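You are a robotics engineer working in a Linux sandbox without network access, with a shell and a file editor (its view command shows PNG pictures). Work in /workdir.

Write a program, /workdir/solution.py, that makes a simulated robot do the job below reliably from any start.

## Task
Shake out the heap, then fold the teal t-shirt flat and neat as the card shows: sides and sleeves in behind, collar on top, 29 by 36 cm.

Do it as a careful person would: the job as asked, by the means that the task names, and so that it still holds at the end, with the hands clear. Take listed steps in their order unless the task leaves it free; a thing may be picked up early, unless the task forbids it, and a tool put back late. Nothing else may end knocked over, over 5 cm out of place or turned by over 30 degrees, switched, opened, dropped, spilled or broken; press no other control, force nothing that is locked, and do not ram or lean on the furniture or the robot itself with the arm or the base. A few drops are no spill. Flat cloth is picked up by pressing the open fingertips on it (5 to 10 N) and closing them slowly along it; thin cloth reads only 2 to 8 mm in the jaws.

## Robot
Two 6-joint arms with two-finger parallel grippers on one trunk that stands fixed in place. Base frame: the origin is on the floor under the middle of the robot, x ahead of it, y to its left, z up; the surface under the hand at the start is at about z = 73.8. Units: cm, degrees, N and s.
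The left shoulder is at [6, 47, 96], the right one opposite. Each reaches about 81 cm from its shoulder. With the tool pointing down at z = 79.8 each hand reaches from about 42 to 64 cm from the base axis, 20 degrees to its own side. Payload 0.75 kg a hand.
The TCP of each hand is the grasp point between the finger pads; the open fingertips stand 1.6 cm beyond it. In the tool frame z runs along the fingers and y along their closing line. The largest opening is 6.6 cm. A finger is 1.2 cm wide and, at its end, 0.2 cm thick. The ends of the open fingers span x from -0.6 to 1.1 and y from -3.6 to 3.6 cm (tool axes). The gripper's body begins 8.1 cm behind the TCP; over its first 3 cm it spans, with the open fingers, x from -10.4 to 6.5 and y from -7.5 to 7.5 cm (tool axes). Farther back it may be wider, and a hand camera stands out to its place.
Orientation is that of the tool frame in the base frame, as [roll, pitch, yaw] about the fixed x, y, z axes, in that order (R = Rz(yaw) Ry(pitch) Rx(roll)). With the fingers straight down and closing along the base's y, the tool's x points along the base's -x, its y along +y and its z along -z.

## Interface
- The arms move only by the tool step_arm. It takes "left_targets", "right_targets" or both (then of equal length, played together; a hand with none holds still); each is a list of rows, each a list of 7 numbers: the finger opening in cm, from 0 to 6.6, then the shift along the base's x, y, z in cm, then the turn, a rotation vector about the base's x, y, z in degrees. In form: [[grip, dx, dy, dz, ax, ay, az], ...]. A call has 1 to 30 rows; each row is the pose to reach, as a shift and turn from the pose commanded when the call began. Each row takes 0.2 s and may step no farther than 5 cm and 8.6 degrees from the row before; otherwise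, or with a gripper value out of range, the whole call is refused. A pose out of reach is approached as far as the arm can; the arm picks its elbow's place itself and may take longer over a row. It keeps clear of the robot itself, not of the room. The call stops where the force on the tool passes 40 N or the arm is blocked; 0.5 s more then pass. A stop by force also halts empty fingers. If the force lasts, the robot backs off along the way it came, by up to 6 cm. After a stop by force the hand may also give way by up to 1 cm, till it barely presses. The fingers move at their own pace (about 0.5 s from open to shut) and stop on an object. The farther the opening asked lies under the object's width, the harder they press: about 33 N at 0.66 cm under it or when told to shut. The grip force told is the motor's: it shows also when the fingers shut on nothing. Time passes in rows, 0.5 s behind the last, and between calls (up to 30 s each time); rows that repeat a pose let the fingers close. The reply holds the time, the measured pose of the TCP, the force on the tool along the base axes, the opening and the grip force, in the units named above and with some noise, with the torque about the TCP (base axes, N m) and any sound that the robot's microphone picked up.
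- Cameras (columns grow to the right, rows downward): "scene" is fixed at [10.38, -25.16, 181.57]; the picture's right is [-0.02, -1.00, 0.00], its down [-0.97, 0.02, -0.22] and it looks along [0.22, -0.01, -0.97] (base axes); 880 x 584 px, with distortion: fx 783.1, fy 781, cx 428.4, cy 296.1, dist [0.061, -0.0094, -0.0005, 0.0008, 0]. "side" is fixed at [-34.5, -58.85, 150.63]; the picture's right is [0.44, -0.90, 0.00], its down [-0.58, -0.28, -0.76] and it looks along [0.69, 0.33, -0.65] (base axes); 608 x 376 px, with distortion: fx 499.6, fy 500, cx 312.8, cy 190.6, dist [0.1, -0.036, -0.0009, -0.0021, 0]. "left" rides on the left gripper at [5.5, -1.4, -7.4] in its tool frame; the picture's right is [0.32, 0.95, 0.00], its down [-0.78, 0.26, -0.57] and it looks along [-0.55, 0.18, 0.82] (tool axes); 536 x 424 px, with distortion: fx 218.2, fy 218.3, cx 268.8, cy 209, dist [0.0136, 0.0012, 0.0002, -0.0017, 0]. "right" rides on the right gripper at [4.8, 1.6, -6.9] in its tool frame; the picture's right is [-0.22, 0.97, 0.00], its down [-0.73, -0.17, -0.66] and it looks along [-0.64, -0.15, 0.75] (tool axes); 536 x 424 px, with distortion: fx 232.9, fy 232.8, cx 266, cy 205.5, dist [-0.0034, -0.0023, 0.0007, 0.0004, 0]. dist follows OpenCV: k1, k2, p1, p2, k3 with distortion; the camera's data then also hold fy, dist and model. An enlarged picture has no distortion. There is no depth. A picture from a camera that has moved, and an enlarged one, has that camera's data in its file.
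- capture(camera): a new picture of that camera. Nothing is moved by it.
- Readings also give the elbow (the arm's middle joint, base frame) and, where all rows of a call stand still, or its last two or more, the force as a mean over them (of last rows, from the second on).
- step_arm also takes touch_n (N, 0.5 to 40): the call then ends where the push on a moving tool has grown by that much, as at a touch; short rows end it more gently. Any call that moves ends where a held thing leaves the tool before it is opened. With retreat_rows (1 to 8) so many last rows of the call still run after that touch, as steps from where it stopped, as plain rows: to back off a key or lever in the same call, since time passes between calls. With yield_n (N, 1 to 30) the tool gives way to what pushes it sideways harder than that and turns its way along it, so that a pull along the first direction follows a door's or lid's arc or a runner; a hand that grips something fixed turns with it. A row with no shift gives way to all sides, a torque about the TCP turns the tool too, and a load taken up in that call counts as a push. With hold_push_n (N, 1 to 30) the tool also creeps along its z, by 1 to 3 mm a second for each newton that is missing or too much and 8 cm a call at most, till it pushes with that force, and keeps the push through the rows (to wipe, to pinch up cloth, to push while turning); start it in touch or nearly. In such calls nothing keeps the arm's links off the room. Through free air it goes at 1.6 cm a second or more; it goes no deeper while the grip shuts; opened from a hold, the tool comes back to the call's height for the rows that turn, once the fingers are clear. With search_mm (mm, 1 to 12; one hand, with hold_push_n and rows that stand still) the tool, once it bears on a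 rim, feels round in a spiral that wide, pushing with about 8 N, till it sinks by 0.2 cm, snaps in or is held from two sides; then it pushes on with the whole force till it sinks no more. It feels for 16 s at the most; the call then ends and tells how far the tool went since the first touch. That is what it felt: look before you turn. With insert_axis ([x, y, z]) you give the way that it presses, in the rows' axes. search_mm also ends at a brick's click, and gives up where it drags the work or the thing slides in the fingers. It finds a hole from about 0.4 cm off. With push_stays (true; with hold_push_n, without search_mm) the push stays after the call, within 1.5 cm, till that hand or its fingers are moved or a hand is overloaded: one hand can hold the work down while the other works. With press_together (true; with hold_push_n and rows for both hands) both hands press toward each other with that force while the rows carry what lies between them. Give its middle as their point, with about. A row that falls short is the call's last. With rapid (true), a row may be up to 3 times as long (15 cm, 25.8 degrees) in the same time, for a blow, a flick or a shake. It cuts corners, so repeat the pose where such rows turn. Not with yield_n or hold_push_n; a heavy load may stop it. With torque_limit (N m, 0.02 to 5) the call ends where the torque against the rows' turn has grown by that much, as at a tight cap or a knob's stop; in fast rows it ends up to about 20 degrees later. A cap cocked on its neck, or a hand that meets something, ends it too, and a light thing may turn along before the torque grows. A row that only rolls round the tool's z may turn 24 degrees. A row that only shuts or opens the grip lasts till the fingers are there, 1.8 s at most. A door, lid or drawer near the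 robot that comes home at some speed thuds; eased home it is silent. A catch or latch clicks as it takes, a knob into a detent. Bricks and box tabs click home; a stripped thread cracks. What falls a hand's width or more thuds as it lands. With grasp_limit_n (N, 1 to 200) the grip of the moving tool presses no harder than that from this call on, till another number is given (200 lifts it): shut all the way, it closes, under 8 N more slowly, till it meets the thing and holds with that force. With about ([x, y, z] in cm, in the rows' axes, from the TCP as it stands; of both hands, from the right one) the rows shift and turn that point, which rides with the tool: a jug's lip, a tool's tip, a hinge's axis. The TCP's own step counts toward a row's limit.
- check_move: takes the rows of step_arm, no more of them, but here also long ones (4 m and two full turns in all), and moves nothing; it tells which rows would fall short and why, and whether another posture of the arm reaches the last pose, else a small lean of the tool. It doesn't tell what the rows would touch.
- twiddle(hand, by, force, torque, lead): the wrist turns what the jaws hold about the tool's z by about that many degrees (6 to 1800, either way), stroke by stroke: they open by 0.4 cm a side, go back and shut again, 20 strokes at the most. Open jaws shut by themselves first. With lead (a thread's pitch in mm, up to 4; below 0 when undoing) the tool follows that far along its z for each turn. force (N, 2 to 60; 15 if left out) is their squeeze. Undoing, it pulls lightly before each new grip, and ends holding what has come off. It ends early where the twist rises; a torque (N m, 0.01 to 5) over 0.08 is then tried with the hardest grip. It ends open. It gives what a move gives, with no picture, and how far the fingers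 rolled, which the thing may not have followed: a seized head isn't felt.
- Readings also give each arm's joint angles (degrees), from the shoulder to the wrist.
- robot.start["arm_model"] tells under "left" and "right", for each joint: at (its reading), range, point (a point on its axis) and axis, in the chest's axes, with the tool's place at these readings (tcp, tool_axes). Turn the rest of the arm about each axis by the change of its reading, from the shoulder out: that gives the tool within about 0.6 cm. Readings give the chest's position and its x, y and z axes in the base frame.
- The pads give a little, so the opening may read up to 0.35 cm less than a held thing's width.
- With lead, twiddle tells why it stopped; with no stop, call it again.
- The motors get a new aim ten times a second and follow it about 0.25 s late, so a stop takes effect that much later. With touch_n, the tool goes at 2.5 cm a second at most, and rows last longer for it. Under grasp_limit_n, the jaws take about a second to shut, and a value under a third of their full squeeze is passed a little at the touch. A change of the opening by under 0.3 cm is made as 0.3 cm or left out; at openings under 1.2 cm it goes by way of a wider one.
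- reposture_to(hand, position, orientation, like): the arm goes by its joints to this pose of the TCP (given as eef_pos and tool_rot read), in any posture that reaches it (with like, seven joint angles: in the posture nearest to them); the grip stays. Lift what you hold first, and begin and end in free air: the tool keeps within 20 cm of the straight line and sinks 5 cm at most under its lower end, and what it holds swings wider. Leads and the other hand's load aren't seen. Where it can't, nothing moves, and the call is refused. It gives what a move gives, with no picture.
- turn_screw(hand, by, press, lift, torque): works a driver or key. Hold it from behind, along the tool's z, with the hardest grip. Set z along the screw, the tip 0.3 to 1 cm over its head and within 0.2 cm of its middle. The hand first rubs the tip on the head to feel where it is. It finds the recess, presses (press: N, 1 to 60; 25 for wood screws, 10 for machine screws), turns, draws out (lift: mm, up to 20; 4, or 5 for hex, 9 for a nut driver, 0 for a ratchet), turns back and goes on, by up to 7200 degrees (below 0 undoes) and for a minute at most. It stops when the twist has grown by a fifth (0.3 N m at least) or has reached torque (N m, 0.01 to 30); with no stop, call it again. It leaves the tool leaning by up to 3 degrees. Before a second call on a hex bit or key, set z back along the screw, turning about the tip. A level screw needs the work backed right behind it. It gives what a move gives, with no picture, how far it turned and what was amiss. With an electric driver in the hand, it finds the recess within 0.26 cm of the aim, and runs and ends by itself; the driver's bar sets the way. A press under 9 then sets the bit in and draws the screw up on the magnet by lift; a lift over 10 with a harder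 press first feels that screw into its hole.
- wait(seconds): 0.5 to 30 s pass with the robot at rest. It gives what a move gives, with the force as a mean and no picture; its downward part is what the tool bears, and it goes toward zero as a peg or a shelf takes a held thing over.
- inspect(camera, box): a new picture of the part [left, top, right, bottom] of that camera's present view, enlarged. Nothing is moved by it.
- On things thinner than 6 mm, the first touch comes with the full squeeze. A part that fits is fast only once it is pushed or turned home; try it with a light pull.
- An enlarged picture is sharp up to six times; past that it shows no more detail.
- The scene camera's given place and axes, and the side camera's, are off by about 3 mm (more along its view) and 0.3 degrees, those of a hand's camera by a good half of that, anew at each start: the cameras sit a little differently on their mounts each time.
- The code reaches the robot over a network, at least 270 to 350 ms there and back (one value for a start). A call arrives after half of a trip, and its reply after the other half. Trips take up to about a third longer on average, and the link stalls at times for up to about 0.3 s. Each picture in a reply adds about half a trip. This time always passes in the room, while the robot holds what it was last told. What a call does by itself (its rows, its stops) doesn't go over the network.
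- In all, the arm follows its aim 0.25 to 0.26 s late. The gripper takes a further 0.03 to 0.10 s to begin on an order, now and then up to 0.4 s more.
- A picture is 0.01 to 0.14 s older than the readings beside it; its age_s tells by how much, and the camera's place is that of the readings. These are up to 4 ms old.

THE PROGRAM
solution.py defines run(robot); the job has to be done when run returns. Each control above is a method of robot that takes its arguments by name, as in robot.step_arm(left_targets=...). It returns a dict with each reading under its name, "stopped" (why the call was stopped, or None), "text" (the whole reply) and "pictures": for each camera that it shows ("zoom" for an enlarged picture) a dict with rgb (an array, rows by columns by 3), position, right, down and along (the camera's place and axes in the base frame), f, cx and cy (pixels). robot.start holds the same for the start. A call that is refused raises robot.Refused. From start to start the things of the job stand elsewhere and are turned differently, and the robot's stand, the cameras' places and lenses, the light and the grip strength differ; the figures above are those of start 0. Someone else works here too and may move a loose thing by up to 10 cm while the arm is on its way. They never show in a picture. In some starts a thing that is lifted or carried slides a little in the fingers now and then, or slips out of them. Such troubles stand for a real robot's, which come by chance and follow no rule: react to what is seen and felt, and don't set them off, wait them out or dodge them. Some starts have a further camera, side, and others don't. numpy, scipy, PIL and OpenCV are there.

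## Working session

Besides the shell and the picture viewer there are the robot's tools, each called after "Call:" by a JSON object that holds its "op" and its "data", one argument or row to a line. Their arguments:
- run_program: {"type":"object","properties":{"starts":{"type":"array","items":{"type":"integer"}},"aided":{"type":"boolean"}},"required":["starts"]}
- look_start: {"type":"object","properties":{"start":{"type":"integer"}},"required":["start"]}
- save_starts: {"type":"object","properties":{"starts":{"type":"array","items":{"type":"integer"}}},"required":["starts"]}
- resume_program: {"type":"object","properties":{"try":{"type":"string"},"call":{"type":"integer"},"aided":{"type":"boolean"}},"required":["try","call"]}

Start 0 reads:
clock: 0.0
left_eef_pos: [35.15, 1.75, 100.79]
left_tool_rot: [179.1, -0.6, 179.7]
left_force: [0.5, -0.7, -0.6]
left_ft_torque: [0.02, -0.02, 0.0]
left_gripper_width: 6.6
left_grip_force: 0.0
left_joint angles: [57.2, 43.9, 0.0, 32.1, 0.0, 105.1, 56.9]
left_elbow: [19.61, 25.92, 113.49]
right_eef_pos: [35.52, -32.09, 104.88]
right_tool_rot: [-179.5, -0.7, -179.9]
right_force: [-0.7, 0.5, -0.2]
right_ft_torque: [-0.01, 0.02, 0.0]
right_gripper_width: 6.6
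right_grip_force: 0.1
right_joint angles: [26.9, -4.9, 0.0, 97.8, -0.1, 87.9, 26.7]
right_elbow: [8.99, -45.52, 126.41]
chest position: [-0.0, 0.01, 95.99]
chest axes: [[1.0, 0.0001, 0.0], [-0.0001, 1.0, 0.0], [0.0, 0.0, 1.0]]
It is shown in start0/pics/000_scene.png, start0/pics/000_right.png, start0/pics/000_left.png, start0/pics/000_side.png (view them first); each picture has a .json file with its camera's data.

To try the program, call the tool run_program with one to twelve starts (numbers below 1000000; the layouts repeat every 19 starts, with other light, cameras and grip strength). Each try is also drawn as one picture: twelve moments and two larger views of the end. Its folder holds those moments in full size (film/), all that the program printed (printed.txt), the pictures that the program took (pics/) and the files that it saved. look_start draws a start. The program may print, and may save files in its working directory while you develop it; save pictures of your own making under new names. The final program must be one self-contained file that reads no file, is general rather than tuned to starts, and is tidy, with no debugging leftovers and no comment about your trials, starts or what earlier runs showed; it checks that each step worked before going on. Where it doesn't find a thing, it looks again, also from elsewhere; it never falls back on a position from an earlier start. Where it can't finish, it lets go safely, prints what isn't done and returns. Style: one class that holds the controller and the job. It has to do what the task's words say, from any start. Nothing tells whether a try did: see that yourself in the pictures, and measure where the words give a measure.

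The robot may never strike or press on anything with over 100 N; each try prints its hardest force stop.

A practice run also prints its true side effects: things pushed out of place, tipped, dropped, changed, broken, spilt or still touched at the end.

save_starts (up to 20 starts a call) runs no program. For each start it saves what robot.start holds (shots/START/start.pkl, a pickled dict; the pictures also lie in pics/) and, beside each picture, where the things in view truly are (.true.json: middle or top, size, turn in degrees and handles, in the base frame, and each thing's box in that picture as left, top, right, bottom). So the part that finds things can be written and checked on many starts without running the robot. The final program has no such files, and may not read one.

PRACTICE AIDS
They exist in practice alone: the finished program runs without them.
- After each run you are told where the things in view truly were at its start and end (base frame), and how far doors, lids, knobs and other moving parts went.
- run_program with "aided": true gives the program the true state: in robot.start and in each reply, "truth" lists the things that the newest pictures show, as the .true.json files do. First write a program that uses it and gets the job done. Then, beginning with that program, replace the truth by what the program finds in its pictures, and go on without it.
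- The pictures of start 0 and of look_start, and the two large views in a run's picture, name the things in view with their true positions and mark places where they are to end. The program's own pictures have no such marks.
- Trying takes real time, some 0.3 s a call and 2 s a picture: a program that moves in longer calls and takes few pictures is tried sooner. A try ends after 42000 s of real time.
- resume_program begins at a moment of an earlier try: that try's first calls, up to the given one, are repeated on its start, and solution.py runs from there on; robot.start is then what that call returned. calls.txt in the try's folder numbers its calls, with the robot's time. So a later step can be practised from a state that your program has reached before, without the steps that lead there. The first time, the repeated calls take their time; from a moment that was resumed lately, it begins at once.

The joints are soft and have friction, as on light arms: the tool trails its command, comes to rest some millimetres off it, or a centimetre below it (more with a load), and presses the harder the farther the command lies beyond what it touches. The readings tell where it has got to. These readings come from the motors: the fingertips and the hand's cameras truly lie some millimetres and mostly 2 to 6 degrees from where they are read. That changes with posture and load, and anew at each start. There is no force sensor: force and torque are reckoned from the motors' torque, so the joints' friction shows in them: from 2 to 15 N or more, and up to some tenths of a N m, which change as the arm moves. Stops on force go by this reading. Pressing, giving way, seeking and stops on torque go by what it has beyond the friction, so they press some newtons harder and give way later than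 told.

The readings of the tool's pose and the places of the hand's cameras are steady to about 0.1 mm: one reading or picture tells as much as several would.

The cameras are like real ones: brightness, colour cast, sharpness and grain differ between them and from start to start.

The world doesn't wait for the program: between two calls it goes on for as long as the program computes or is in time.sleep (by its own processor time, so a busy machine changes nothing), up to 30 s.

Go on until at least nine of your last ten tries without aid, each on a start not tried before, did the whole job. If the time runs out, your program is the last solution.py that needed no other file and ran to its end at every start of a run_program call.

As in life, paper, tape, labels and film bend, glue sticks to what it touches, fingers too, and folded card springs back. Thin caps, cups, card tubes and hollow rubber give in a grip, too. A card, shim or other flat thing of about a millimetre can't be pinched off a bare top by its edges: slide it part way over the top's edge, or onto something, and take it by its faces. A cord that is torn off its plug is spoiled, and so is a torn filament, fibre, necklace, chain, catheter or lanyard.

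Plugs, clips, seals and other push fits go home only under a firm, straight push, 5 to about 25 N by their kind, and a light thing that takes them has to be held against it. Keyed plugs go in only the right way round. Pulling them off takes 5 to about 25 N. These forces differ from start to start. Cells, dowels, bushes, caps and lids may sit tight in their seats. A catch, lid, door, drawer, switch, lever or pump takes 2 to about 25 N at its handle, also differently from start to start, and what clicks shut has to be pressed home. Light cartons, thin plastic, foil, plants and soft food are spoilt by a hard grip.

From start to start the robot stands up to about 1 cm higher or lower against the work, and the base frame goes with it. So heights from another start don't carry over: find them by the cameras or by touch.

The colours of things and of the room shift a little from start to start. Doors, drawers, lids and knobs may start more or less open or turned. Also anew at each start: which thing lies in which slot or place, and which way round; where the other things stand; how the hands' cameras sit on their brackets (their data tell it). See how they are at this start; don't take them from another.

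```bash
cd /workdir; ls -laR . | head -50; cat start0/pics/*.json; nproc; free -g; python3 -c "import sys; print(sys.version)"; pip list 2>/dev/null
```

```text
.:
total 16
drwxr-xr-x  4 agent agent 4096 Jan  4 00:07 .
drwxr-xr-x 22 root  root  4096 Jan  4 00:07 ..
drwxr-xr-x  2 agent agent 4096 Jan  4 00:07 pics
drwxr-xr-x  3 agent agent 4096 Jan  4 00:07 start0

./pics:
total 8
drwxr-xr-x 2 agent agent 4096 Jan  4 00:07 .
drwxr-xr-x 4 agent agent 4096 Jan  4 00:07 ..

./start0:
total 12
drwxr-xr-x 3 agent agent 4096 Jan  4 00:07 .
drwxr-xr-x 4 agent agent 4096 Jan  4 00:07 ..
drwxr-xr-x 2 agent agent 4096 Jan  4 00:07 pics

./start0/pics:
total 1620
drwxr-xr-x 2 agent agent   4096 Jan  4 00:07 .
drwxr-xr-x 3 agent agent   4096 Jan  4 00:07 ..
-rw-r--r-- 1 agent agent    271 Jan  1  1970 000_left.json
-rw-r--r-- 1 agent agent 291722 Jan  1  1970 000_left.png
-rw-r--r-- 1 agent agent    277 Jan  1  1970 000_right.json
-rw-r--r-- 1 agent agent 294117 Jan  1  1970 000_right.png
-rw-r--r-- 1 agent agent    276 Jan  1  1970 000_scene.json
-rw-r--r-- 1 agent agent 743814 Jan  1  1970 000_scene.png
-rw-r--r-- 1 agent agent    271 Jan  1  1970 000_side.json
-rw-r--r-- 1 agent agent 297258 Jan  1  1970 000_side.png
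{"position": [29.9, 0.23, 108.26], "right": [-0.3111, 0.9502, 0.0177], "down": [0.7833, 0.2458, 0.571], "along": [0.5382, 0.1914, -0.8207], "f": 218.2, "cx": 268.8, "cy": 209.0, "fy": 218.3, "dist": [0.0136, 0.0012, 0.0002, -0.0017, 0], "model": "radial", "age_s": 0.046}{"position": [30.88, -30.41, 111.8], "right": [0.2214, 0.9751, -0.0105], "down": [0.7396, -0.1609, 0.6536], "along": [0.6356, -0.1524, -0.7569], "f": 232.9, "cx": 266.0, "cy": 205.5, "fy": 232.8, "dist": [-0.0034, -0.0023, 0.0007, 0.0004, 0], "model": "radial", "age_s": 0.032}{"position": [10.38, -25.16, 181.57], "right": [-0.0248, -0.9997, 0.0], "down": [-0.9745, 0.0241, -0.2232], "along": [0.2231, -0.0055, -0.9748], "f": 783.1, "cx": 428.4, "cy": 296.1, "fy": 781.0, "dist": [0.061, -0.0094, -0.0005, 0.0008, 0], "model": "radial", "age_s": 0.117}{"position": [-34.5, -58.85, 150.63], "right": [0.4379, -0.899, 0.0], "down": [-0.5814, -0.2832, -0.7627], "along": [0.6857, 0.334, -0.6467], "f": 499.6, "cx": 312.8, "cy": 190.6, "fy": 500.0, "dist": [0.1, -0.036, -0.0009, -0.0021, 0], "model": "radial", "age_s": 0.105}2
               total        used        free      shared  buff/cache   available
Mem:               3           0           3           0           0           3
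Swap:              0           0           0
3.13.15 (main, Aug  5 2026, 12:25:43) [GCC 15.3.0]
```

View /workdir/start0/pics/000_scene.png

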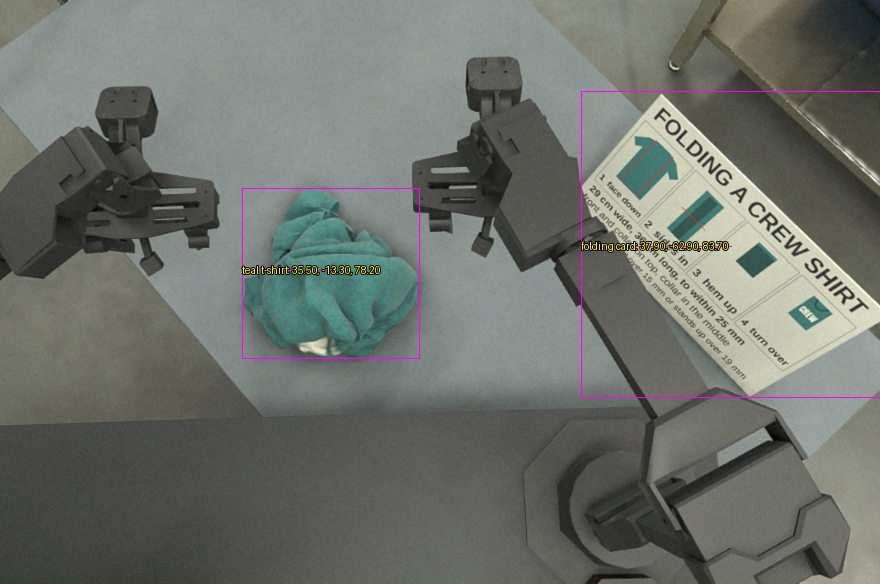

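View /workdir/start0/pics/000_right.png

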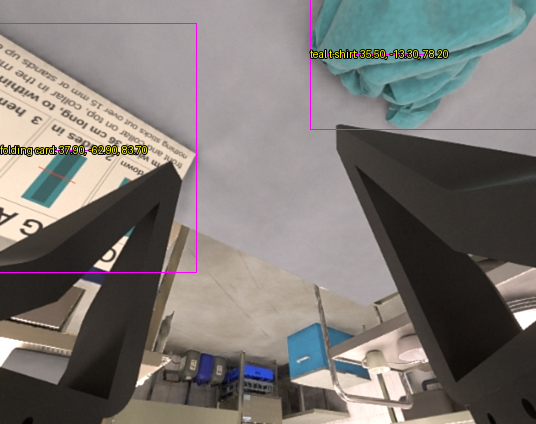

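View /workdir/start0/pics/000_left.png

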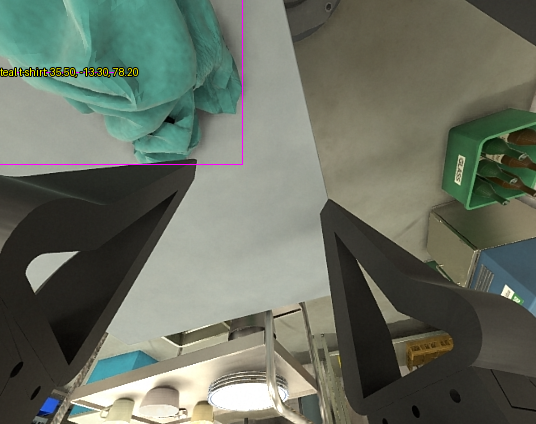

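View /workdir/start0/pics/000_side.png

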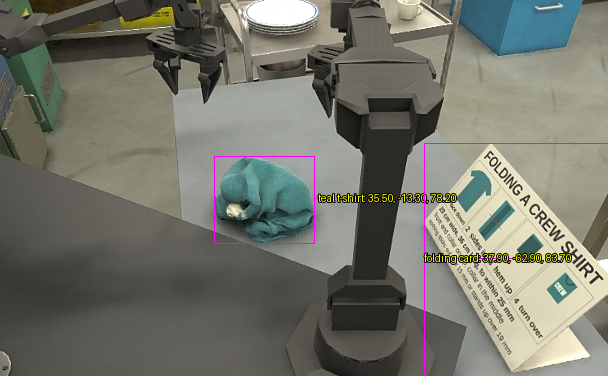

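Call:
{"op": "save_starts", "data": {
  "starts": [0,1,2,3,4,5,6,7,8,9,10,11,12,13,14,15,16,17,18]
}}

```text
shots/0: start.pkl, pics/000_scene.true.json, pics/000_right.true.json, pics/000_left.true.json, pics/000_side.true.json
shots/1: start.pkl, pics/000_scene.true.json, pics/000_right.true.json, pics/000_left.true.json, pics/000_side.true.json
shots/2: start.pkl, pics/000_scene.true.json, pics/000_right.true.json, pics/000_left.true.json, pics/000_side.true.json
shots/3: start.pkl, pics/000_scene.true.json, pics/000_right.true.json, pics/000_left.true.json, pics/000_side.true.json
shots/4: start.pkl, pics/000_scene.true.json, pics/000_right.true.json, pics/000_left.true.json, pics/000_side.true.json
shots/5: start.pkl, pics/000_scene.true.json, pics/000_right.true.json, pics/000_left.true.json, pics/000_side.true.json
shots/6: start.pkl, pics/000_scene.true.json, pics/000_right.true.json, pics/000_left.true.json, pics/000_side.true.json
shots/7: start.pkl, pics/000_scene.true.json, pics/000_right.true.json, pics/000_left.true.json, pics/000_side.true.json
shots/8: start.pkl, pics/000_scene.true.json, pics/000_right.true.json, pics/000_left.true.json, pics/000_side.true.json
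shots/9: start.pkl, pics/000_scene.true.json, pics/000_right.true.json, pics/000_left.true.json, pics/000_side.true.json
shots/10: start.pkl, pics/000_scene.true.json, pics/000_right.true.json, pics/000_left.true.json, pics/000_side.true.json
shots/11: start.pkl, pics/000_scene.true.json, pics/000_right.true.json, pics/000_left.true.json, pics/000_side.true.json
shots/12: start.pkl, pics/000_scene.true.json, pics/000_right.true.json, pics/000_left.true.json, pics/000_side.true.json
shots/13: start.pkl, pics/000_scene.true.json, pics/000_right.true.json, pics/000_left.true.json, pics/000_side.true.json
shots/14: start.pkl, pics/000_scene.true.json, pics/000_right.true.json, pics/000_left.true.json, pics/000_side.true.json
shots/15: start.pkl, pics/000_scene.true.json, pics/000_right.true.json, pics/000_left.true.json, pics/000_side.true.json
shots/16: start.pkl, pics/000_scene.true.json, pics/000_right.true.json, pics/000_left.true.json, pics/000_side.true.json
shots/17: start.pkl, pics/000_scene.true.json, pics/000_right.true.json, pics/000_left.true.json, pics/000_side.true.json
shots/18: start.pkl, pics/000_scene.true.json, pics/000_right.true.json, pics/000_left.true.json, pics/000_side.true.json
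```

```bash
cd /workdir; python3 -c "
import numpy, scipy, cv2, PIL; print(numpy.__version__, scipy.__version__, cv2.__version__, PIL.__version__)"; python3 -c "help('modules')" 2>/dev/null | tail -80; which gcc g++ cc clang; df -h /workdir
```

```text
2.3.5 1.16.1 4.12.0 12.3.0
__future__          _string             fileinput           resource
__hello__           _strptime           fnmatch             rlcompleter
__phello__          _struct             fractions           robot_link
_abc                _suggestions        fsspec              runpy
_aix_support        _symtable           ftplib              sched
_android_support    _sysconfig          functools           scipy
_apple_support      _sysconfigdata__linux_x86_64-linux-gnu gc                  secrets
_ast                _testbuffer         genericpath         select
_asyncio            _testcapi           getopt              selectors
_bisect             _testclinic         getpass             shelve
_blake2             _testclinic_limited gettext             shlex
_bz2                _testexternalinspection glfw                shutil
_codecs             _testimportmultiple glob                signal
_codecs_cn          _testinternalcapi   graphlib            site
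_codecs_hk          _testlimitedcapi    grp                 smtplib
_codecs_iso2022     _testmultiphase     gzip                socket
_codecs_jp          _testsinglephase    hashlib             socketserver
_codecs_kr          _thread             heapq               sqlite3
_codecs_tw          _threading_local    hmac                sre_compile
_collections        _tokenize           html                sre_constants
_collections_abc    _tracemalloc        http                sre_parse
_colorize           _typing             idlelib             ssl
_compat_pickle      _uuid               imaplib             stat
_compression        _warnings           importlib           statistics
_contextvars        _weakref            importlib_resources string
_csv                _weakrefset         inspect             stringprep
_ctypes             _xxtestfuzz         io                  struct
_ctypes_test        _zoneinfo           ipaddress           subprocess
_curses             abc                 itertools           symtable
_curses_panel       absl                json                sys
_datetime           antigravity         keyword             sysconfig
_dbm                argparse            linecache           syslog
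_decimal            array               locale              tabnanny
_elementtree        ast                 logging             tarfile
_functools          asyncio             lzma                tempfile
_gdbm               atexit              mailbox             termios
_hashlib            base64              marshal             test
_heapq              bdb                 math                textwrap
_imp                binascii            mimetypes           this
_interpchannels     bisect              mmap                threading
_interpqueues       builtins            modulefinder        time
_interpreters       bz2                 mujoco              timeit
_io                 cProfile            multiprocessing     tkinter
_ios_support        calendar            netrc               token
_json               cmath               ntpath              tokenize
_locale             cmd                 nturl2path          tomllib
_lsprof             code                numbers             trace
_lzma               codecs              numpy               traceback
_markupbase         codeop              opcode              tracemalloc
_md5                collections         operator            tty
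_multibytecodec     colorsys            optparse            turtle
_multiprocessing    compileall          os                  turtledemo
_opcode             concurrent          pathlib             types
_opcode_metadata    configparser        pdb                 typing
_operator           contextlib          pickle              typing_extensions
_osx_support        contextvars         pickletools         unicodedata
_pickle             copy                pkgutil             unittest
_posixshmem         copyreg             platform            urllib
_posixsubprocess    csv                 plistlib            uuid
_py_abc             ctypes              poplib              venv
_pydatetime         curses              posix               warnings
_pydecimal          cv2                 posixpath           wave
_pyio               dataclasses         pprint              weakref
_pylong             datetime            profile             webbrowser
_pyrepl             dbm                 pstats              wsgiref
_queue              decimal             pty                 xml
_random             difflib             pwd                 xmlrpc
_sha1               dis                 py_compile          xxlimited
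_sha2               doctest             pyclbr              xxlimited_35
_sha3               email               pydoc               xxsubtype
_signal             encodings           pydoc_data          zipapp
_sitebuiltins       ensurepip           pyexpat             zipfile
_socket             enum                queue               zipimport
_sqlite3            errno               quopri              zipp
_sre                etils               random              zlib
_ssl                faulthandler        re                  zoneinfo

Enter any module name to get more help.  Or, type "modules spam" to search
for modules whose name or summary contain the string "spam".

Filesystem      Size  Used Avail Use% Mounted on
/dev/vda        252G  1.5G   80G   2% /which: no gcc in (/usr/local/sbin:/usr/local/bin:/usr/sbin:/usr/bin:/sbin:/bin)
which: no g++ in (/usr/local/sbin:/usr/local/bin:/usr/sbin:/usr/bin:/sbin:/bin)
which: no cc in (/usr/local/sbin:/usr/local/bin:/usr/sbin:/usr/bin:/sbin:/bin)
which: no clang in (/usr/local/sbin:/usr/local/bin:/usr/sbin:/usr/bin:/sbin:/bin)
```

```bash
cd /workdir; cat shots/0/pics/000_scene.true.json; echo; for i in $(seq 1 18); do python3 -c "
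import json; d=json.load(open('shots/$i/pics/000_scene.true.json')); print($i, d)"; done; python3 -c "
import pickle
d=pickle.load(open('shots/0/start.pkl','rb'))
for k,v in d.items():
    if k=='pictures':
        for c,p in v.items(): print(c,{a:(b if a!='rgb' else b.shape) for a,b in p.items()})
    else: print(k,v)
"; ls shots/0/pics
```

```text
{"time_s": 0.0, "things": [{"name": "teal t-shirt", "centre": [35.5, -13.3, 78.2], "corners": [[35.8, -24.8, 74.1], [50.8, -9.0, 74.6], [33.9, -0.4, 74.9], [25.6, -13.3, 80.0]], "top_z": 88.3, "own_corners": [[42.1, -20.0, 74.2], [33.3, -13.7, 74.0], [50.2, -11.4, 75.0], [35.3, -22.4, 74.0]], "lies_open": 0.12, "neck": [30.8, -2.9, 74.3], "box": [242, 188, 419, 358]}, {"name": "folding card", "centre": [37.9, -62.9, 83.7], "size": [36.0, 14.3, 19.6], "yaw": -141.0, "tilt": 0, "foot_top_z": [73.8, 93.5], "box": [581, 91, 889, 397]}]}
1 {'time_s': 0.0, 'things': [{'name': 'teal t-shirt', 'centre': [34.7, -4.2, 79.2], 'corners': [[46.1, -4.3, 85.1], [36.8, 9.4, 76.0], [22.6, -5.2, 76.7], [28.2, -13.1, 75.2]], 'top_z': 90.4, 'own_corners': [[31.3, 4.3, 74.0], [31.9, 1.3, 73.9], [24.9, -1.8, 76.4], [26.2, -2.0, 73.9]], 'lies_open': 0.1, 'neck': [36.2, -6.9, 82.5], 'box': [273, 261, 411, 381]}]}
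2 {'time_s': 0.0, 'things': [{'name': 'teal t-shirt', 'centre': [36.4, -10.8, 77.9], 'corners': [[37.6, -22.3, 73.8], [51.4, -5.4, 74.2], [33.9, 1.9, 74.5], [26.6, -11.6, 79.6]], 'top_z': 87.9, 'own_corners': [[43.5, -17.0, 73.9], [34.3, -11.4, 73.7], [51.0, -7.8, 74.7], [37.0, -20.0, 73.6]], 'lies_open': 0.12, 'neck': [31.0, -0.8, 74.0], 'box': [272, 224, 453, 390]}, {'name': 'folding card', 'centre': [38.1, -54.3, 83.3], 'size': [36.0, 14.3, 19.6], 'yaw': -147.0, 'tilt': 0, 'foot_top_z': [73.5, 93.1], 'box': [521, -2, 832, 281]}]}
3 {'time_s': 0.0, 'things': [{'name': 'teal t-shirt', 'centre': [38.3, -3.2, 77.8], 'corners': [[40.7, -16.1, 74.4], [48.2, -2.6, 79.5], [37.2, 8.2, 73.7], [23.3, -8.6, 74.1]], 'top_z': 87.8, 'own_corners': [[31.3, 3.0, 73.8], [40.4, -2.7, 73.5], [23.7, -6.1, 74.5], [37.9, 5.9, 73.5]], 'lies_open': 0.12, 'neck': [43.6, -13.3, 73.8], 'box': [357, 145, 465, 269]}, {'name': 'folding card', 'centre': [36.0, -61.6, 83.2], 'size': [36.0, 14.3, 19.6], 'yaw': -149.0, 'tilt': 0, 'foot_top_z': [73.4, 93.0], 'box': [526, 341, 700, 591]}]}
4 {'time_s': 0.0, 'things': [{'name': 'teal t-shirt', 'centre': [35.3, -7.6, 78.7], 'corners': [[36.4, -20.6, 75.3], [45.1, -8.0, 80.4], [35.3, 3.9, 74.6], [19.8, -11.4, 75.0]], 'top_z': 88.7, 'own_corners': [[28.9, -0.8, 74.7], [37.4, -7.3, 74.4], [20.5, -9.1, 75.4], [35.7, 1.5, 74.4]], 'lies_open': 0.12, 'neck': [39.5, -18.2, 74.7], 'box': [327, 389, 481, 534]}]}
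5 {'time_s': 0.0, 'things': [{'name': 'teal t-shirt', 'centre': [39.4, -5.8, 79.4], 'corners': [[51.5, -4.4, 77.0], [45.6, 3.3, 75.4], [28.0, -6.1, 85.3], [37.7, -19.4, 76.3]], 'top_z': 90.6, 'own_corners': [[43.0, -14.2, 74.2], [42.3, -11.2, 74.2], [49.2, -7.9, 76.6], [47.9, -7.7, 74.1]], 'lies_open': 0.1, 'neck': [37.8, -3.1, 82.8], 'box': [223, 229, 394, 371]}, {'name': 'folding card', 'centre': [36.3, -55.1, 83.8], 'size': [36.0, 14.3, 19.6], 'yaw': -136.0, 'tilt': 0, 'foot_top_z': [74.0, 93.6], 'box': [468, -5, 772, 174]}]}
6 {'time_s': 0.0, 'things': [{'name': 'teal t-shirt', 'centre': [36.5, -3.2, 77.6], 'corners': [[38.8, -16.1, 74.3], [46.4, -2.7, 79.4], [35.5, 8.2, 73.6], [21.5, -8.5, 74.0]], 'top_z': 87.7, 'own_corners': [[29.5, 3.0, 73.6], [38.6, -2.7, 73.4], [21.9, -6.0, 74.4], [36.1, 5.9, 73.4]], 'lies_open': 0.12, 'neck': [41.8, -13.4, 73.7], 'box': [225, 172, 416, 373]}, {'name': 'folding card', 'centre': [35.0, -49.8, 83.1], 'size': [36.0, 14.3, 19.6], 'yaw': -118.0, 'tilt': 0, 'foot_top_z': [73.3, 92.9], 'box': [510, 56, 850, 242]}]}
7 {'time_s': 0.0, 'things': [{'name': 'teal t-shirt', 'centre': [35.7, -4.6, 79.5], 'corners': [[47.1, -5.3, 85.4], [38.5, 8.8, 76.4], [23.5, -4.9, 77.1], [28.6, -13.1, 75.5]], 'top_z': 90.8, 'own_corners': [[32.8, 4.1, 74.3], [33.2, 1.0, 74.3], [26.1, -1.7, 76.7], [27.4, -1.9, 74.2]], 'lies_open': 0.1, 'neck': [37.0, -7.4, 82.9], 'box': [438, 283, 610, 463]}]}
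8 {'time_s': 0.0, 'things': [{'name': 'teal t-shirt', 'centre': [36.6, -7.2, 77.5], 'corners': [[38.4, -20.2, 74.1], [46.5, -7.1, 79.2], [36.0, 4.2, 73.4], [21.3, -11.9, 73.8]], 'top_z': 87.5, 'own_corners': [[29.8, -0.7, 73.5], [38.7, -6.8, 73.2], [21.9, -9.5, 74.2], [36.6, 1.9, 73.2]], 'lies_open': 0.12, 'neck': [41.4, -17.6, 73.5], 'box': [327, 94, 474, 283]}, {'name': 'folding card', 'centre': [32.0, -56.7, 82.9], 'size': [36.0, 14.3, 19.6], 'yaw': -118.0, 'tilt': 0, 'foot_top_z': [73.1, 92.7], 'box': [576, 235, 856, 540]}]}
9 {'time_s': 0.0, 'things': [{'name': 'teal t-shirt', 'centre': [34.4, -8.9, 77.6], 'corners': [[35.9, -20.3, 73.5], [49.2, -3.1, 73.9], [31.6, 3.9, 74.3], [24.6, -9.8, 79.4]], 'top_z': 87.7, 'own_corners': [[41.6, -14.9, 73.6], [32.3, -9.5, 73.4], [48.9, -5.5, 74.4], [35.1, -18.0, 73.3]], 'lies_open': 0.12, 'neck': [28.8, 1.1, 73.7], 'box': [262, 234, 392, 349]}, {'name': 'folding card', 'centre': [32.5, -56.7, 83.0], 'size': [36.0, 14.3, 19.6], 'yaw': -112.0, 'tilt': 0, 'foot_top_z': [73.2, 92.8], 'box': [482, 179, 709, 315]}]}
10 {'time_s': 0.0, 'things': [{'name': 'teal t-shirt', 'centre': [35.3, -8.6, 78.9], 'corners': [[35.9, -20.1, 74.9], [50.5, -3.9, 75.3], [33.5, 4.3, 75.6], [25.4, -8.8, 80.7]], 'top_z': 89.0, 'own_corners': [[42.1, -15.1, 74.9], [33.2, -9.0, 74.7], [50.0, -6.3, 75.7], [35.4, -17.7, 74.7]], 'lies_open': 0.12, 'neck': [30.4, 1.7, 75.0], 'box': [258, 233, 431, 401]}]}
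11 {'time_s': 0.0, 'things': [{'name': 'teal t-shirt', 'centre': [36.4, -8.0, 78.9], 'corners': [[48.6, -8.3, 76.5], [43.9, 0.1, 74.9], [25.1, -6.8, 84.8], [33.0, -21.3, 75.8]], 'top_z': 90.1, 'own_corners': [[39.0, -16.8, 73.7], [38.7, -13.7, 73.7], [45.9, -11.4, 76.1], [44.7, -11.1, 73.6]], 'lies_open': 0.1, 'neck': [35.2, -5.2, 82.3], 'box': [359, 155, 470, 274]}, {'name': 'folding card', 'centre': [30.9, -59.3, 83.3], 'size': [36.0, 14.3, 19.6], 'yaw': -139.0, 'tilt': 0, 'foot_top_z': [73.5, 93.1], 'box': [525, 333, 647, 578]}]}
12 {'time_s': 0.0, 'things': [{'name': 'teal t-shirt', 'centre': [37.6, -0.5, 79.1], 'corners': [[41.3, -13.0, 75.8], [47.3, 1.2, 80.9], [35.2, 10.7, 75.1], [23.2, -7.4, 75.5]], 'top_z': 89.2, 'own_corners': [[29.9, 4.9, 75.1], [39.6, 0.2, 74.9], [23.4, -5.0, 75.9], [36.1, 8.5, 74.9]], 'lies_open': 0.12, 'neck': [44.0, -10.0, 75.2], 'box': [237, 240, 416, 415]}]}
13 {'time_s': 0.0, 'things': [{'name': 'teal t-shirt', 'centre': [34.3, -8.3, 78.5], 'corners': [[45.6, -9.6, 84.4], [37.9, 5.0, 75.4], [22.1, -7.9, 76.1], [26.8, -16.3, 74.5]], 'top_z': 89.7, 'own_corners': [[31.8, 0.6, 73.3], [32.1, -2.5, 73.3], [24.8, -4.8, 75.7], [26.1, -5.1, 73.2]], 'lies_open': 0.1, 'neck': [35.5, -11.1, 81.9], 'box': [338, 317, 481, 446]}]}
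14 {'time_s': 0.0, 'things': [{'name': 'teal t-shirt', 'centre': [38.4, -1.0, 78.5], 'corners': [[41.7, -13.6, 75.1], [48.1, 0.4, 80.3], [36.4, 10.3, 74.4], [23.8, -7.5, 74.8]], 'top_z': 88.5, 'own_corners': [[30.8, 4.6, 74.5], [40.4, -0.3, 74.3], [24.0, -5.0, 75.3], [37.2, 8.0, 74.2]], 'lies_open': 0.12, 'neck': [44.4, -10.7, 74.6], 'box': [290, 236, 422, 376]}]}
15 {'time_s': 0.0, 'things': [{'name': 'teal t-shirt', 'centre': [36.5, -8.0, 78.5], 'corners': [[37.7, -21.0, 75.1], [46.4, -8.4, 80.3], [36.5, 3.4, 74.4], [21.1, -11.9, 74.8]], 'top_z': 88.5, 'own_corners': [[30.1, -1.2, 74.5], [38.7, -7.7, 74.3], [21.7, -9.6, 75.3], [36.9, 1.1, 74.2]], 'lies_open': 0.12, 'neck': [40.8, -18.6, 74.6], 'box': [245, 231, 376, 362]}]}
16 {'time_s': 0.0, 'things': [{'name': 'teal t-shirt', 'centre': [38.8, -6.5, 77.5], 'corners': [[41.4, -19.3, 74.2], [48.6, -5.7, 79.3], [37.5, 4.9, 73.4], [23.9, -12.0, 73.9]], 'top_z': 87.6, 'own_corners': [[31.6, -0.4, 73.5], [40.9, -5.9, 73.3], [24.2, -9.6, 74.3], [38.2, 2.6, 73.3]], 'lies_open': 0.12, 'neck': [44.2, -16.5, 73.6], 'box': [278, 264, 468, 472]}, {'name': 'folding card', 'centre': [43.4, -54.9, 83.0], 'size': [36.0, 14.3, 19.6], 'yaw': -156.0, 'tilt': 0, 'foot_top_z': [73.1, 92.8], 'box': [591, 158, 825, 411]}]}
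17 {'time_s': 0.0, 'things': [{'name': 'teal t-shirt', 'centre': [35.0, -5.5, 77.9], 'corners': [[37.2, -16.7, 73.8], [49.4, 1.3, 74.2], [31.4, 7.1, 74.5], [25.2, -7.0, 79.7]], 'top_z': 88.0, 'own_corners': [[42.6, -10.9, 73.9], [32.9, -6.2, 73.7], [49.2, -1.1, 74.7], [36.3, -14.5, 73.6]], 'lies_open': 0.12, 'neck': [28.7, 4.1, 74.0], 'box': [230, 240, 413, 411]}, {'name': 'folding card', 'centre': [37.4, -53.2, 83.3], 'size': [36.0, 14.3, 19.6], 'yaw': -144.0, 'tilt': 0, 'foot_top_z': [73.5, 93.1], 'box': [418, 30, 679, 124]}]}
18 {'time_s': 0.0, 'things': [{'name': 'teal t-shirt', 'centre': [38.6, -6.7, 77.8], 'corners': [[40.1, -19.6, 74.4], [48.5, -6.7, 79.5], [38.3, 4.8, 73.7], [23.3, -11.0, 74.1]], 'top_z': 87.8, 'own_corners': [[32.0, 0.0, 73.8], [40.8, -6.3, 73.5], [23.9, -8.6, 74.5], [38.8, 2.4, 73.5]], 'lies_open': 0.12, 'neck': [43.2, -17.1, 73.8], 'box': [250, 224, 430, 409]}]}
stopped None
text clock: 0.0
left_eef_pos: [35.15, 1.75, 100.79]
left_tool_rot: [179.1, -0.6, 179.7]
left_force: [0.5, -0.7, -0.6]
left_ft_torque: [0.02, -0.02, 0.0]
left_gripper_width: 6.6
left_grip_force: 0.0
left_joint angles: [57.2, 43.9, 0.0, 32.1, 0.0, 105.1, 56.9]
left_elbow: [19.61, 25.92, 113.49]
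right_eef_pos: [35.52, -32.09, 104.88]
right_tool_rot: [-179.5, -0.7, -179.9]
right_force: [-0.7, 0.5, -0.2]
right_ft_torque: [-0.01, 0.02, 0.0]
right_gripper_width: 6.6
right_grip_force: 0.1
right_joint angles: [26.9, -4.9, 0.0, 97.8, -0.1, 87.9, 26.7]
right_elbow: [8.99, -45.52, 126.41]
chest position: [-0.0, 0.01, 95.99]
chest axes: [[1.0, 0.0001, 0.0], [-0.0001, 1.0, 0.0], [0.0, 0.0, 1.0]]
clock 0.0
left_eef_pos [35.15, 1.75, 100.79]
left_tool_rot [179.1, -0.6, 179.7]
left_force [0.5, -0.7, -0.6]
left_ft_torque [0.02, -0.02, 0.0]
left_gripper_width 6.6
left_grip_force 0.0
left_joint angles [57.2, 43.9, 0.0, 32.1, 0.0, 105.1, 56.9]
left_elbow [19.61, 25.92, 113.49]
right_eef_pos [35.52, -32.09, 104.88]
right_tool_rot [-179.5, -0.7, -179.9]
right_force [-0.7, 0.5, -0.2]
right_ft_torque [-0.01, 0.02, 0.0]
right_gripper_width 6.6
right_grip_force 0.1
right_joint angles [26.9, -4.9, 0.0, 97.8, -0.1, 87.9, 26.7]
right_elbow [8.99, -45.52, 126.41]
chest position [-0.0, 0.01, 95.99]
chest axes [[1.0, 0.0001, 0.0], [-0.0001, 1.0, 0.0], [0.0, 0.0, 1.0]]
scene {'position': array([ 10.38, -25.16, 181.57]), 'right': array([-0.0248, -0.9997,  0.    ]), 'down': array([-0.9745,  0.0241, -0.2232]), 'along': array([ 0.2231, -0.0055, -0.9748]), 'f': 783.1, 'cx': 428.4, 'cy': 296.1, 'fy': 781.0, 'dist': array([ 0.061 , -0.0094, -0.0005,  0.0008,  0.    ]), 'model': 'radial', 'age_s': 0.117, 'rgb': (584, 880, 3)}
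right {'position': array([ 30.88, -30.41, 111.8 ]), 'right': array([ 0.2214,  0.9751, -0.0105]), 'down': array([ 0.7396, -0.1609,  0.6536]), 'along': array([ 0.6356, -0.1524, -0.7569]), 'f': 232.9, 'cx': 266.0, 'cy': 205.5, 'fy': 232.8, 'dist': array([-0.0034, -0.0023,  0.0007,  0.0004,  0.    ]), 'model': 'radial', 'age_s': 0.032, 'rgb': (424, 536, 3)}
left {'position': array([ 29.9 ,   0.23, 108.26]), 'right': array([-0.3111,  0.9502,  0.0177]), 'down': array([0.7833, 0.2458, 0.571 ]), 'along': array([ 0.5382,  0.1914, -0.8207]), 'f': 218.2, 'cx': 268.8, 'cy': 209.0, 'fy': 218.3, 'dist': array([ 0.0136,  0.0012,  0.0002, -0.0017,  0.    ]), 'model': 'radial', 'age_s': 0.046, 'rgb': (424, 536, 3)}
side {'position': array([-34.5 , -58.85, 150.63]), 'right': array([ 0.4379, -0.899 ,  0.    ]), 'down': array([-0.5814, -0.2832, -0.7627]), 'along': array([ 0.6857,  0.334 , -0.6467]), 'f': 499.6, 'cx': 312.8, 'cy': 190.6, 'fy': 500.0, 'dist': array([ 0.1   , -0.036 , -0.0009, -0.0021,  0.    ]), 'model': 'radial', 'age_s': 0.105, 'rgb': (376, 608, 3)}
arm_model {'left': {'at': [57.21, 43.94, 0.0, 32.05, 0.03, 105.1, 56.86], 'range': [[-175.0, 175.0], [-104.0, 70.0], [0.0, 0.0], [2.0, 178.0], [-175.0, 175.0], [-105.0, 126.0], [-175.0, 175.0]], 'point': [[6.0, 47.0, -4.8], [6.0, 47.0, 0.0], [6.0, 47.0, 0.0], [19.6, 25.89, 17.47], [30.1, 9.58, 22.31], [35.36, 1.42, 24.73], [35.25, 1.59, 14.25]], 'axis': [[0.0, 0.0, -1.0], [0.8407, 0.5415, 0.0], [0.0, 0.0, 0.0], [0.8407, 0.5415, 0.0], [-0.5254, 0.8157, -0.242], [0.8408, 0.5414, -0.0005], [0.0108, -0.0159, 0.9998]], 'slides': [False, False, False, False, False, False, False], 'tcp': [35.15, 1.74, 4.76], 'tool_axes': [[-0.9999, 0.0054, 0.0101], [0.0056, 0.9999, 0.0158], [-0.0101, 0.0159, -0.9998]]}, 'right': {'at': [26.86, -4.85, 0.0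, 97.83, -0.1, 87.87, 26.73], 'range': [[-175.0, 175.0], [-104.0, 70.0], [0.0, 0.0], [2.0, 178.0], [-175.0, 175.0], [-105.0, 126.0], [-175.0, 175.0]], 'point': [[6.0, -47.0, -4.81], [6.0, -47.0, 0.0], [6.0, -47.0, 0.0], [9.03, -45.47, 30.4], [26.85, -36.44, 29.36], [35.76, -31.93, 28.84], [35.63, -32.02, 18.36]], 'axis': [[0.0, 0.0, 1.0], [-0.4518, 0.8921, 0.0], [0.0, 0.0, 0.0], [-0.4518, 0.8921, 0.0], [0.8909, 0.4512, -0.052], [-0.4519, 0.8921, -0.0017], [-0.0125, -0.0083, -0.9999]], 'slides': [False, False, False, False, False, False, False], 'tcp': [35.52, -32.1, 8.87], 'tool_axes': [[-0.9999, -0.0015, 0.0117], [-0.0016, 1.0, -0.0083], [-0.0117, -0.0083, -0.9999]]}}
000_left.json
000_left.png
000_left.true.json
000_right.json
000_right.png
000_right.true.json
000_scene.json
000_scene.png
000_scene.true.json
000_side.json
000_side.png
000_side.true.json
```

```bash
cd /workdir; mkdir -p view; cat > mont.py <<'E'
import pickle, numpy as np, cv2
ims=[]
for i in range(19):
    d=pickle.load(open(f'shots/{i}/start.pkl','rb'))
    p=d['pictures']['scene']
    im=cv2.cvtColor(p['rgb'],cv2.COLOR_RGB2BGR)
    print(i,im.shape,p['position'],p['along'],p['f'],d['left_eef_pos'],d['right_eef_pos'],d['chest position'], list(d['pictures']))
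    im=cv2.resize(im,(440,292)); cv2.putText(im,str(i),(5,25),0,1,(0,255,255),2)
    ims.append(im)
ims.append(ims[0]*0)
cv2.imwrite('view/m.png',np.vstack([np.hstack(ims[r*4:r*4+4]) for r in range(5)]))
E
python3 mont.py
```

```text
0 (584, 880, 3) [ 10.38 -25.16 181.57] [ 0.2231 -0.0055 -0.9748] 783.1 [35.15, 1.75, 100.79] [35.52, -32.09, 104.88] [-0.0, 0.01, 95.99] ['scene', 'right', 'left', 'side']
1 (584, 880, 3) [ 22.56  -9.71 179.09] [ 0.0577 -0.0663 -0.9961] 569.9 [27.24, 9.38, 105.93] [29.68, -19.24, 108.78] [0.0, 0.01, 96.01] ['scene', 'right', 'left', 'side']
2 (584, 880, 3) [  3.51  -8.21 173.17] [ 0.2772 -0.127  -0.9524] 798.8 [34.7, 5.89, 98.36] [34.45, -23.64, 108.08] [0.0, 0.0, 96.01] ['scene', 'right', 'left', 'side']
3 (584, 880, 3) [  8.9  -48.78 178.37] [ 0.2084  0.275  -0.9386] 572.2 [34.2, 8.08, 98.21] [40.43, -25.34, 100.33] [-0.0, -0.0, 95.99] ['scene', 'right', 'left', 'side']
4 (584, 880, 3) [ 26.89  16.55 210.67] [ 0.034  -0.3791 -0.9247] 783.1 [28.6, 3.61, 103.74] [33.64, -24.69, 107.49] [-0.0, 0.01, 95.98] ['scene', 'right', 'left', 'side']
5 (584, 880, 3) [  3.32  -1.56 174.52] [ 0.2493 -0.196  -0.9484] 790.9 [28.04, 7.01, 107.31] [33.47, -24.88, 106.79] [0.01, 0.01, 96.0] ['scene', 'right', 'left', 'side']
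6 (584, 880, 3) [ -1.2   -6.58 175.84] [ 0.2983 -0.1078 -0.9484] 814.9 [26.86, 10.66, 108.62] [35.19, -22.43, 105.59] [0.0, 0.01, 96.01] ['scene', 'right', 'left', 'side']
7 (584, 880, 3) [ 54.2  -14.48 179.39] [-0.2679 -0.0339 -0.9629] 806.8 [33.05, 12.32, 99.84] [30.72, -17.5, 108.76] [0.02, -0.01, 96.0] ['scene', 'right', 'left', 'side']
8 (584, 880, 3) [ 10.66 -31.8  182.12] [ 0.1508  0.0976 -0.9837] 775.7 [34.27, 8.15, 97.91] [35.39, -22.21, 103.33] [0.01, 0.0, 96.0] ['scene', 'right', 'left', 'side']
9 (584, 880, 3) [-21.84 -18.85 208.87] [ 0.3684 -0.0728 -0.9268] 767.7 [28.48, 4.54, 106.35] [34.62, -23.29, 108.52] [0.0, 0.01, 96.0] ['scene', 'right', 'left', 'side']
10 (584, 880, 3) [ 14.49 -13.82 180.73] [ 0.1759 -0.0779 -0.9813] 783.1 [35.1, 2.81, 102.43] [27.9, -21.73, 112.21] [0.01, 0.01, 96.01] ['scene', 'right', 'left', 'side']
11 (584, 880, 3) [ 18.31 -32.46 182.81] [ 0.084   0.0982 -0.9916] 567.5 [34.79, 5.19, 99.18] [33.39, -29.44, 102.66] [-0.0, -0.01, 96.0] ['scene', 'right', 'left', 'side']
12 (584, 880, 3) [  9.76  -3.25 179.04] [ 0.2409 -0.1267 -0.9622] 783.1 [32.88, 12.82, 103.95] [26.31, -11.98, 109.11] [0.0, -0.02, 96.02] ['scene', 'right', 'left', 'side']
13 (584, 880, 3) [ 26.05   2.41 176.28] [ 0.0208 -0.2347 -0.9718] 560.1 [28.31, 5.11, 105.56] [30.1, -18.47, 111.48] [-0.01, 0.01, 95.98] ['scene', 'right', 'left', 'side']
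14 (584, 880, 3) [-12.87 -26.6  216.43] [ 0.3656  0.0333 -0.9302] 783.1 [32.47, 13.82, 103.06] [32.81, -12.98, 105.21] [0.01, 0.0, 96.0] ['scene', 'right', 'left', 'side']
15 (584, 880, 3) [-18.71   4.33 209.86] [ 0.2908 -0.2369 -0.927 ] 783.1 [28.61, 3.16, 104.41] [33.6, -24.74, 104.45] [0.01, -0.01, 96.01] ['scene', 'right', 'left', 'side']
16 (584, 880, 3) [  3.42  -9.24 173.56] [ 0.3872 -0.0698 -0.9193] 798.8 [33.4, 11.31, 102.53] [41.18, -28.47, 105.28] [0.0, 0.0, 95.99] ['scene', 'right', 'left', 'side']
17 (584, 880, 3) [  8.73   2.12 175.09] [ 0.1602 -0.1985 -0.9669] 735.9 [33.42, 11.02, 98.33] [35.98, -21.08, 105.03] [0.01, 0.0, 96.01] ['scene', 'right', 'left', 'side']
18 (584, 880, 3) [ 12.84 -16.66 180.46] [ 0.2312 -0.0461 -0.9718] 768.2 [33.87, 10.02, 104.19] [36.88, -19.41, 101.91] [-0.02, -0.02, 96.01] ['scene', 'right', 'left', 'side']
```

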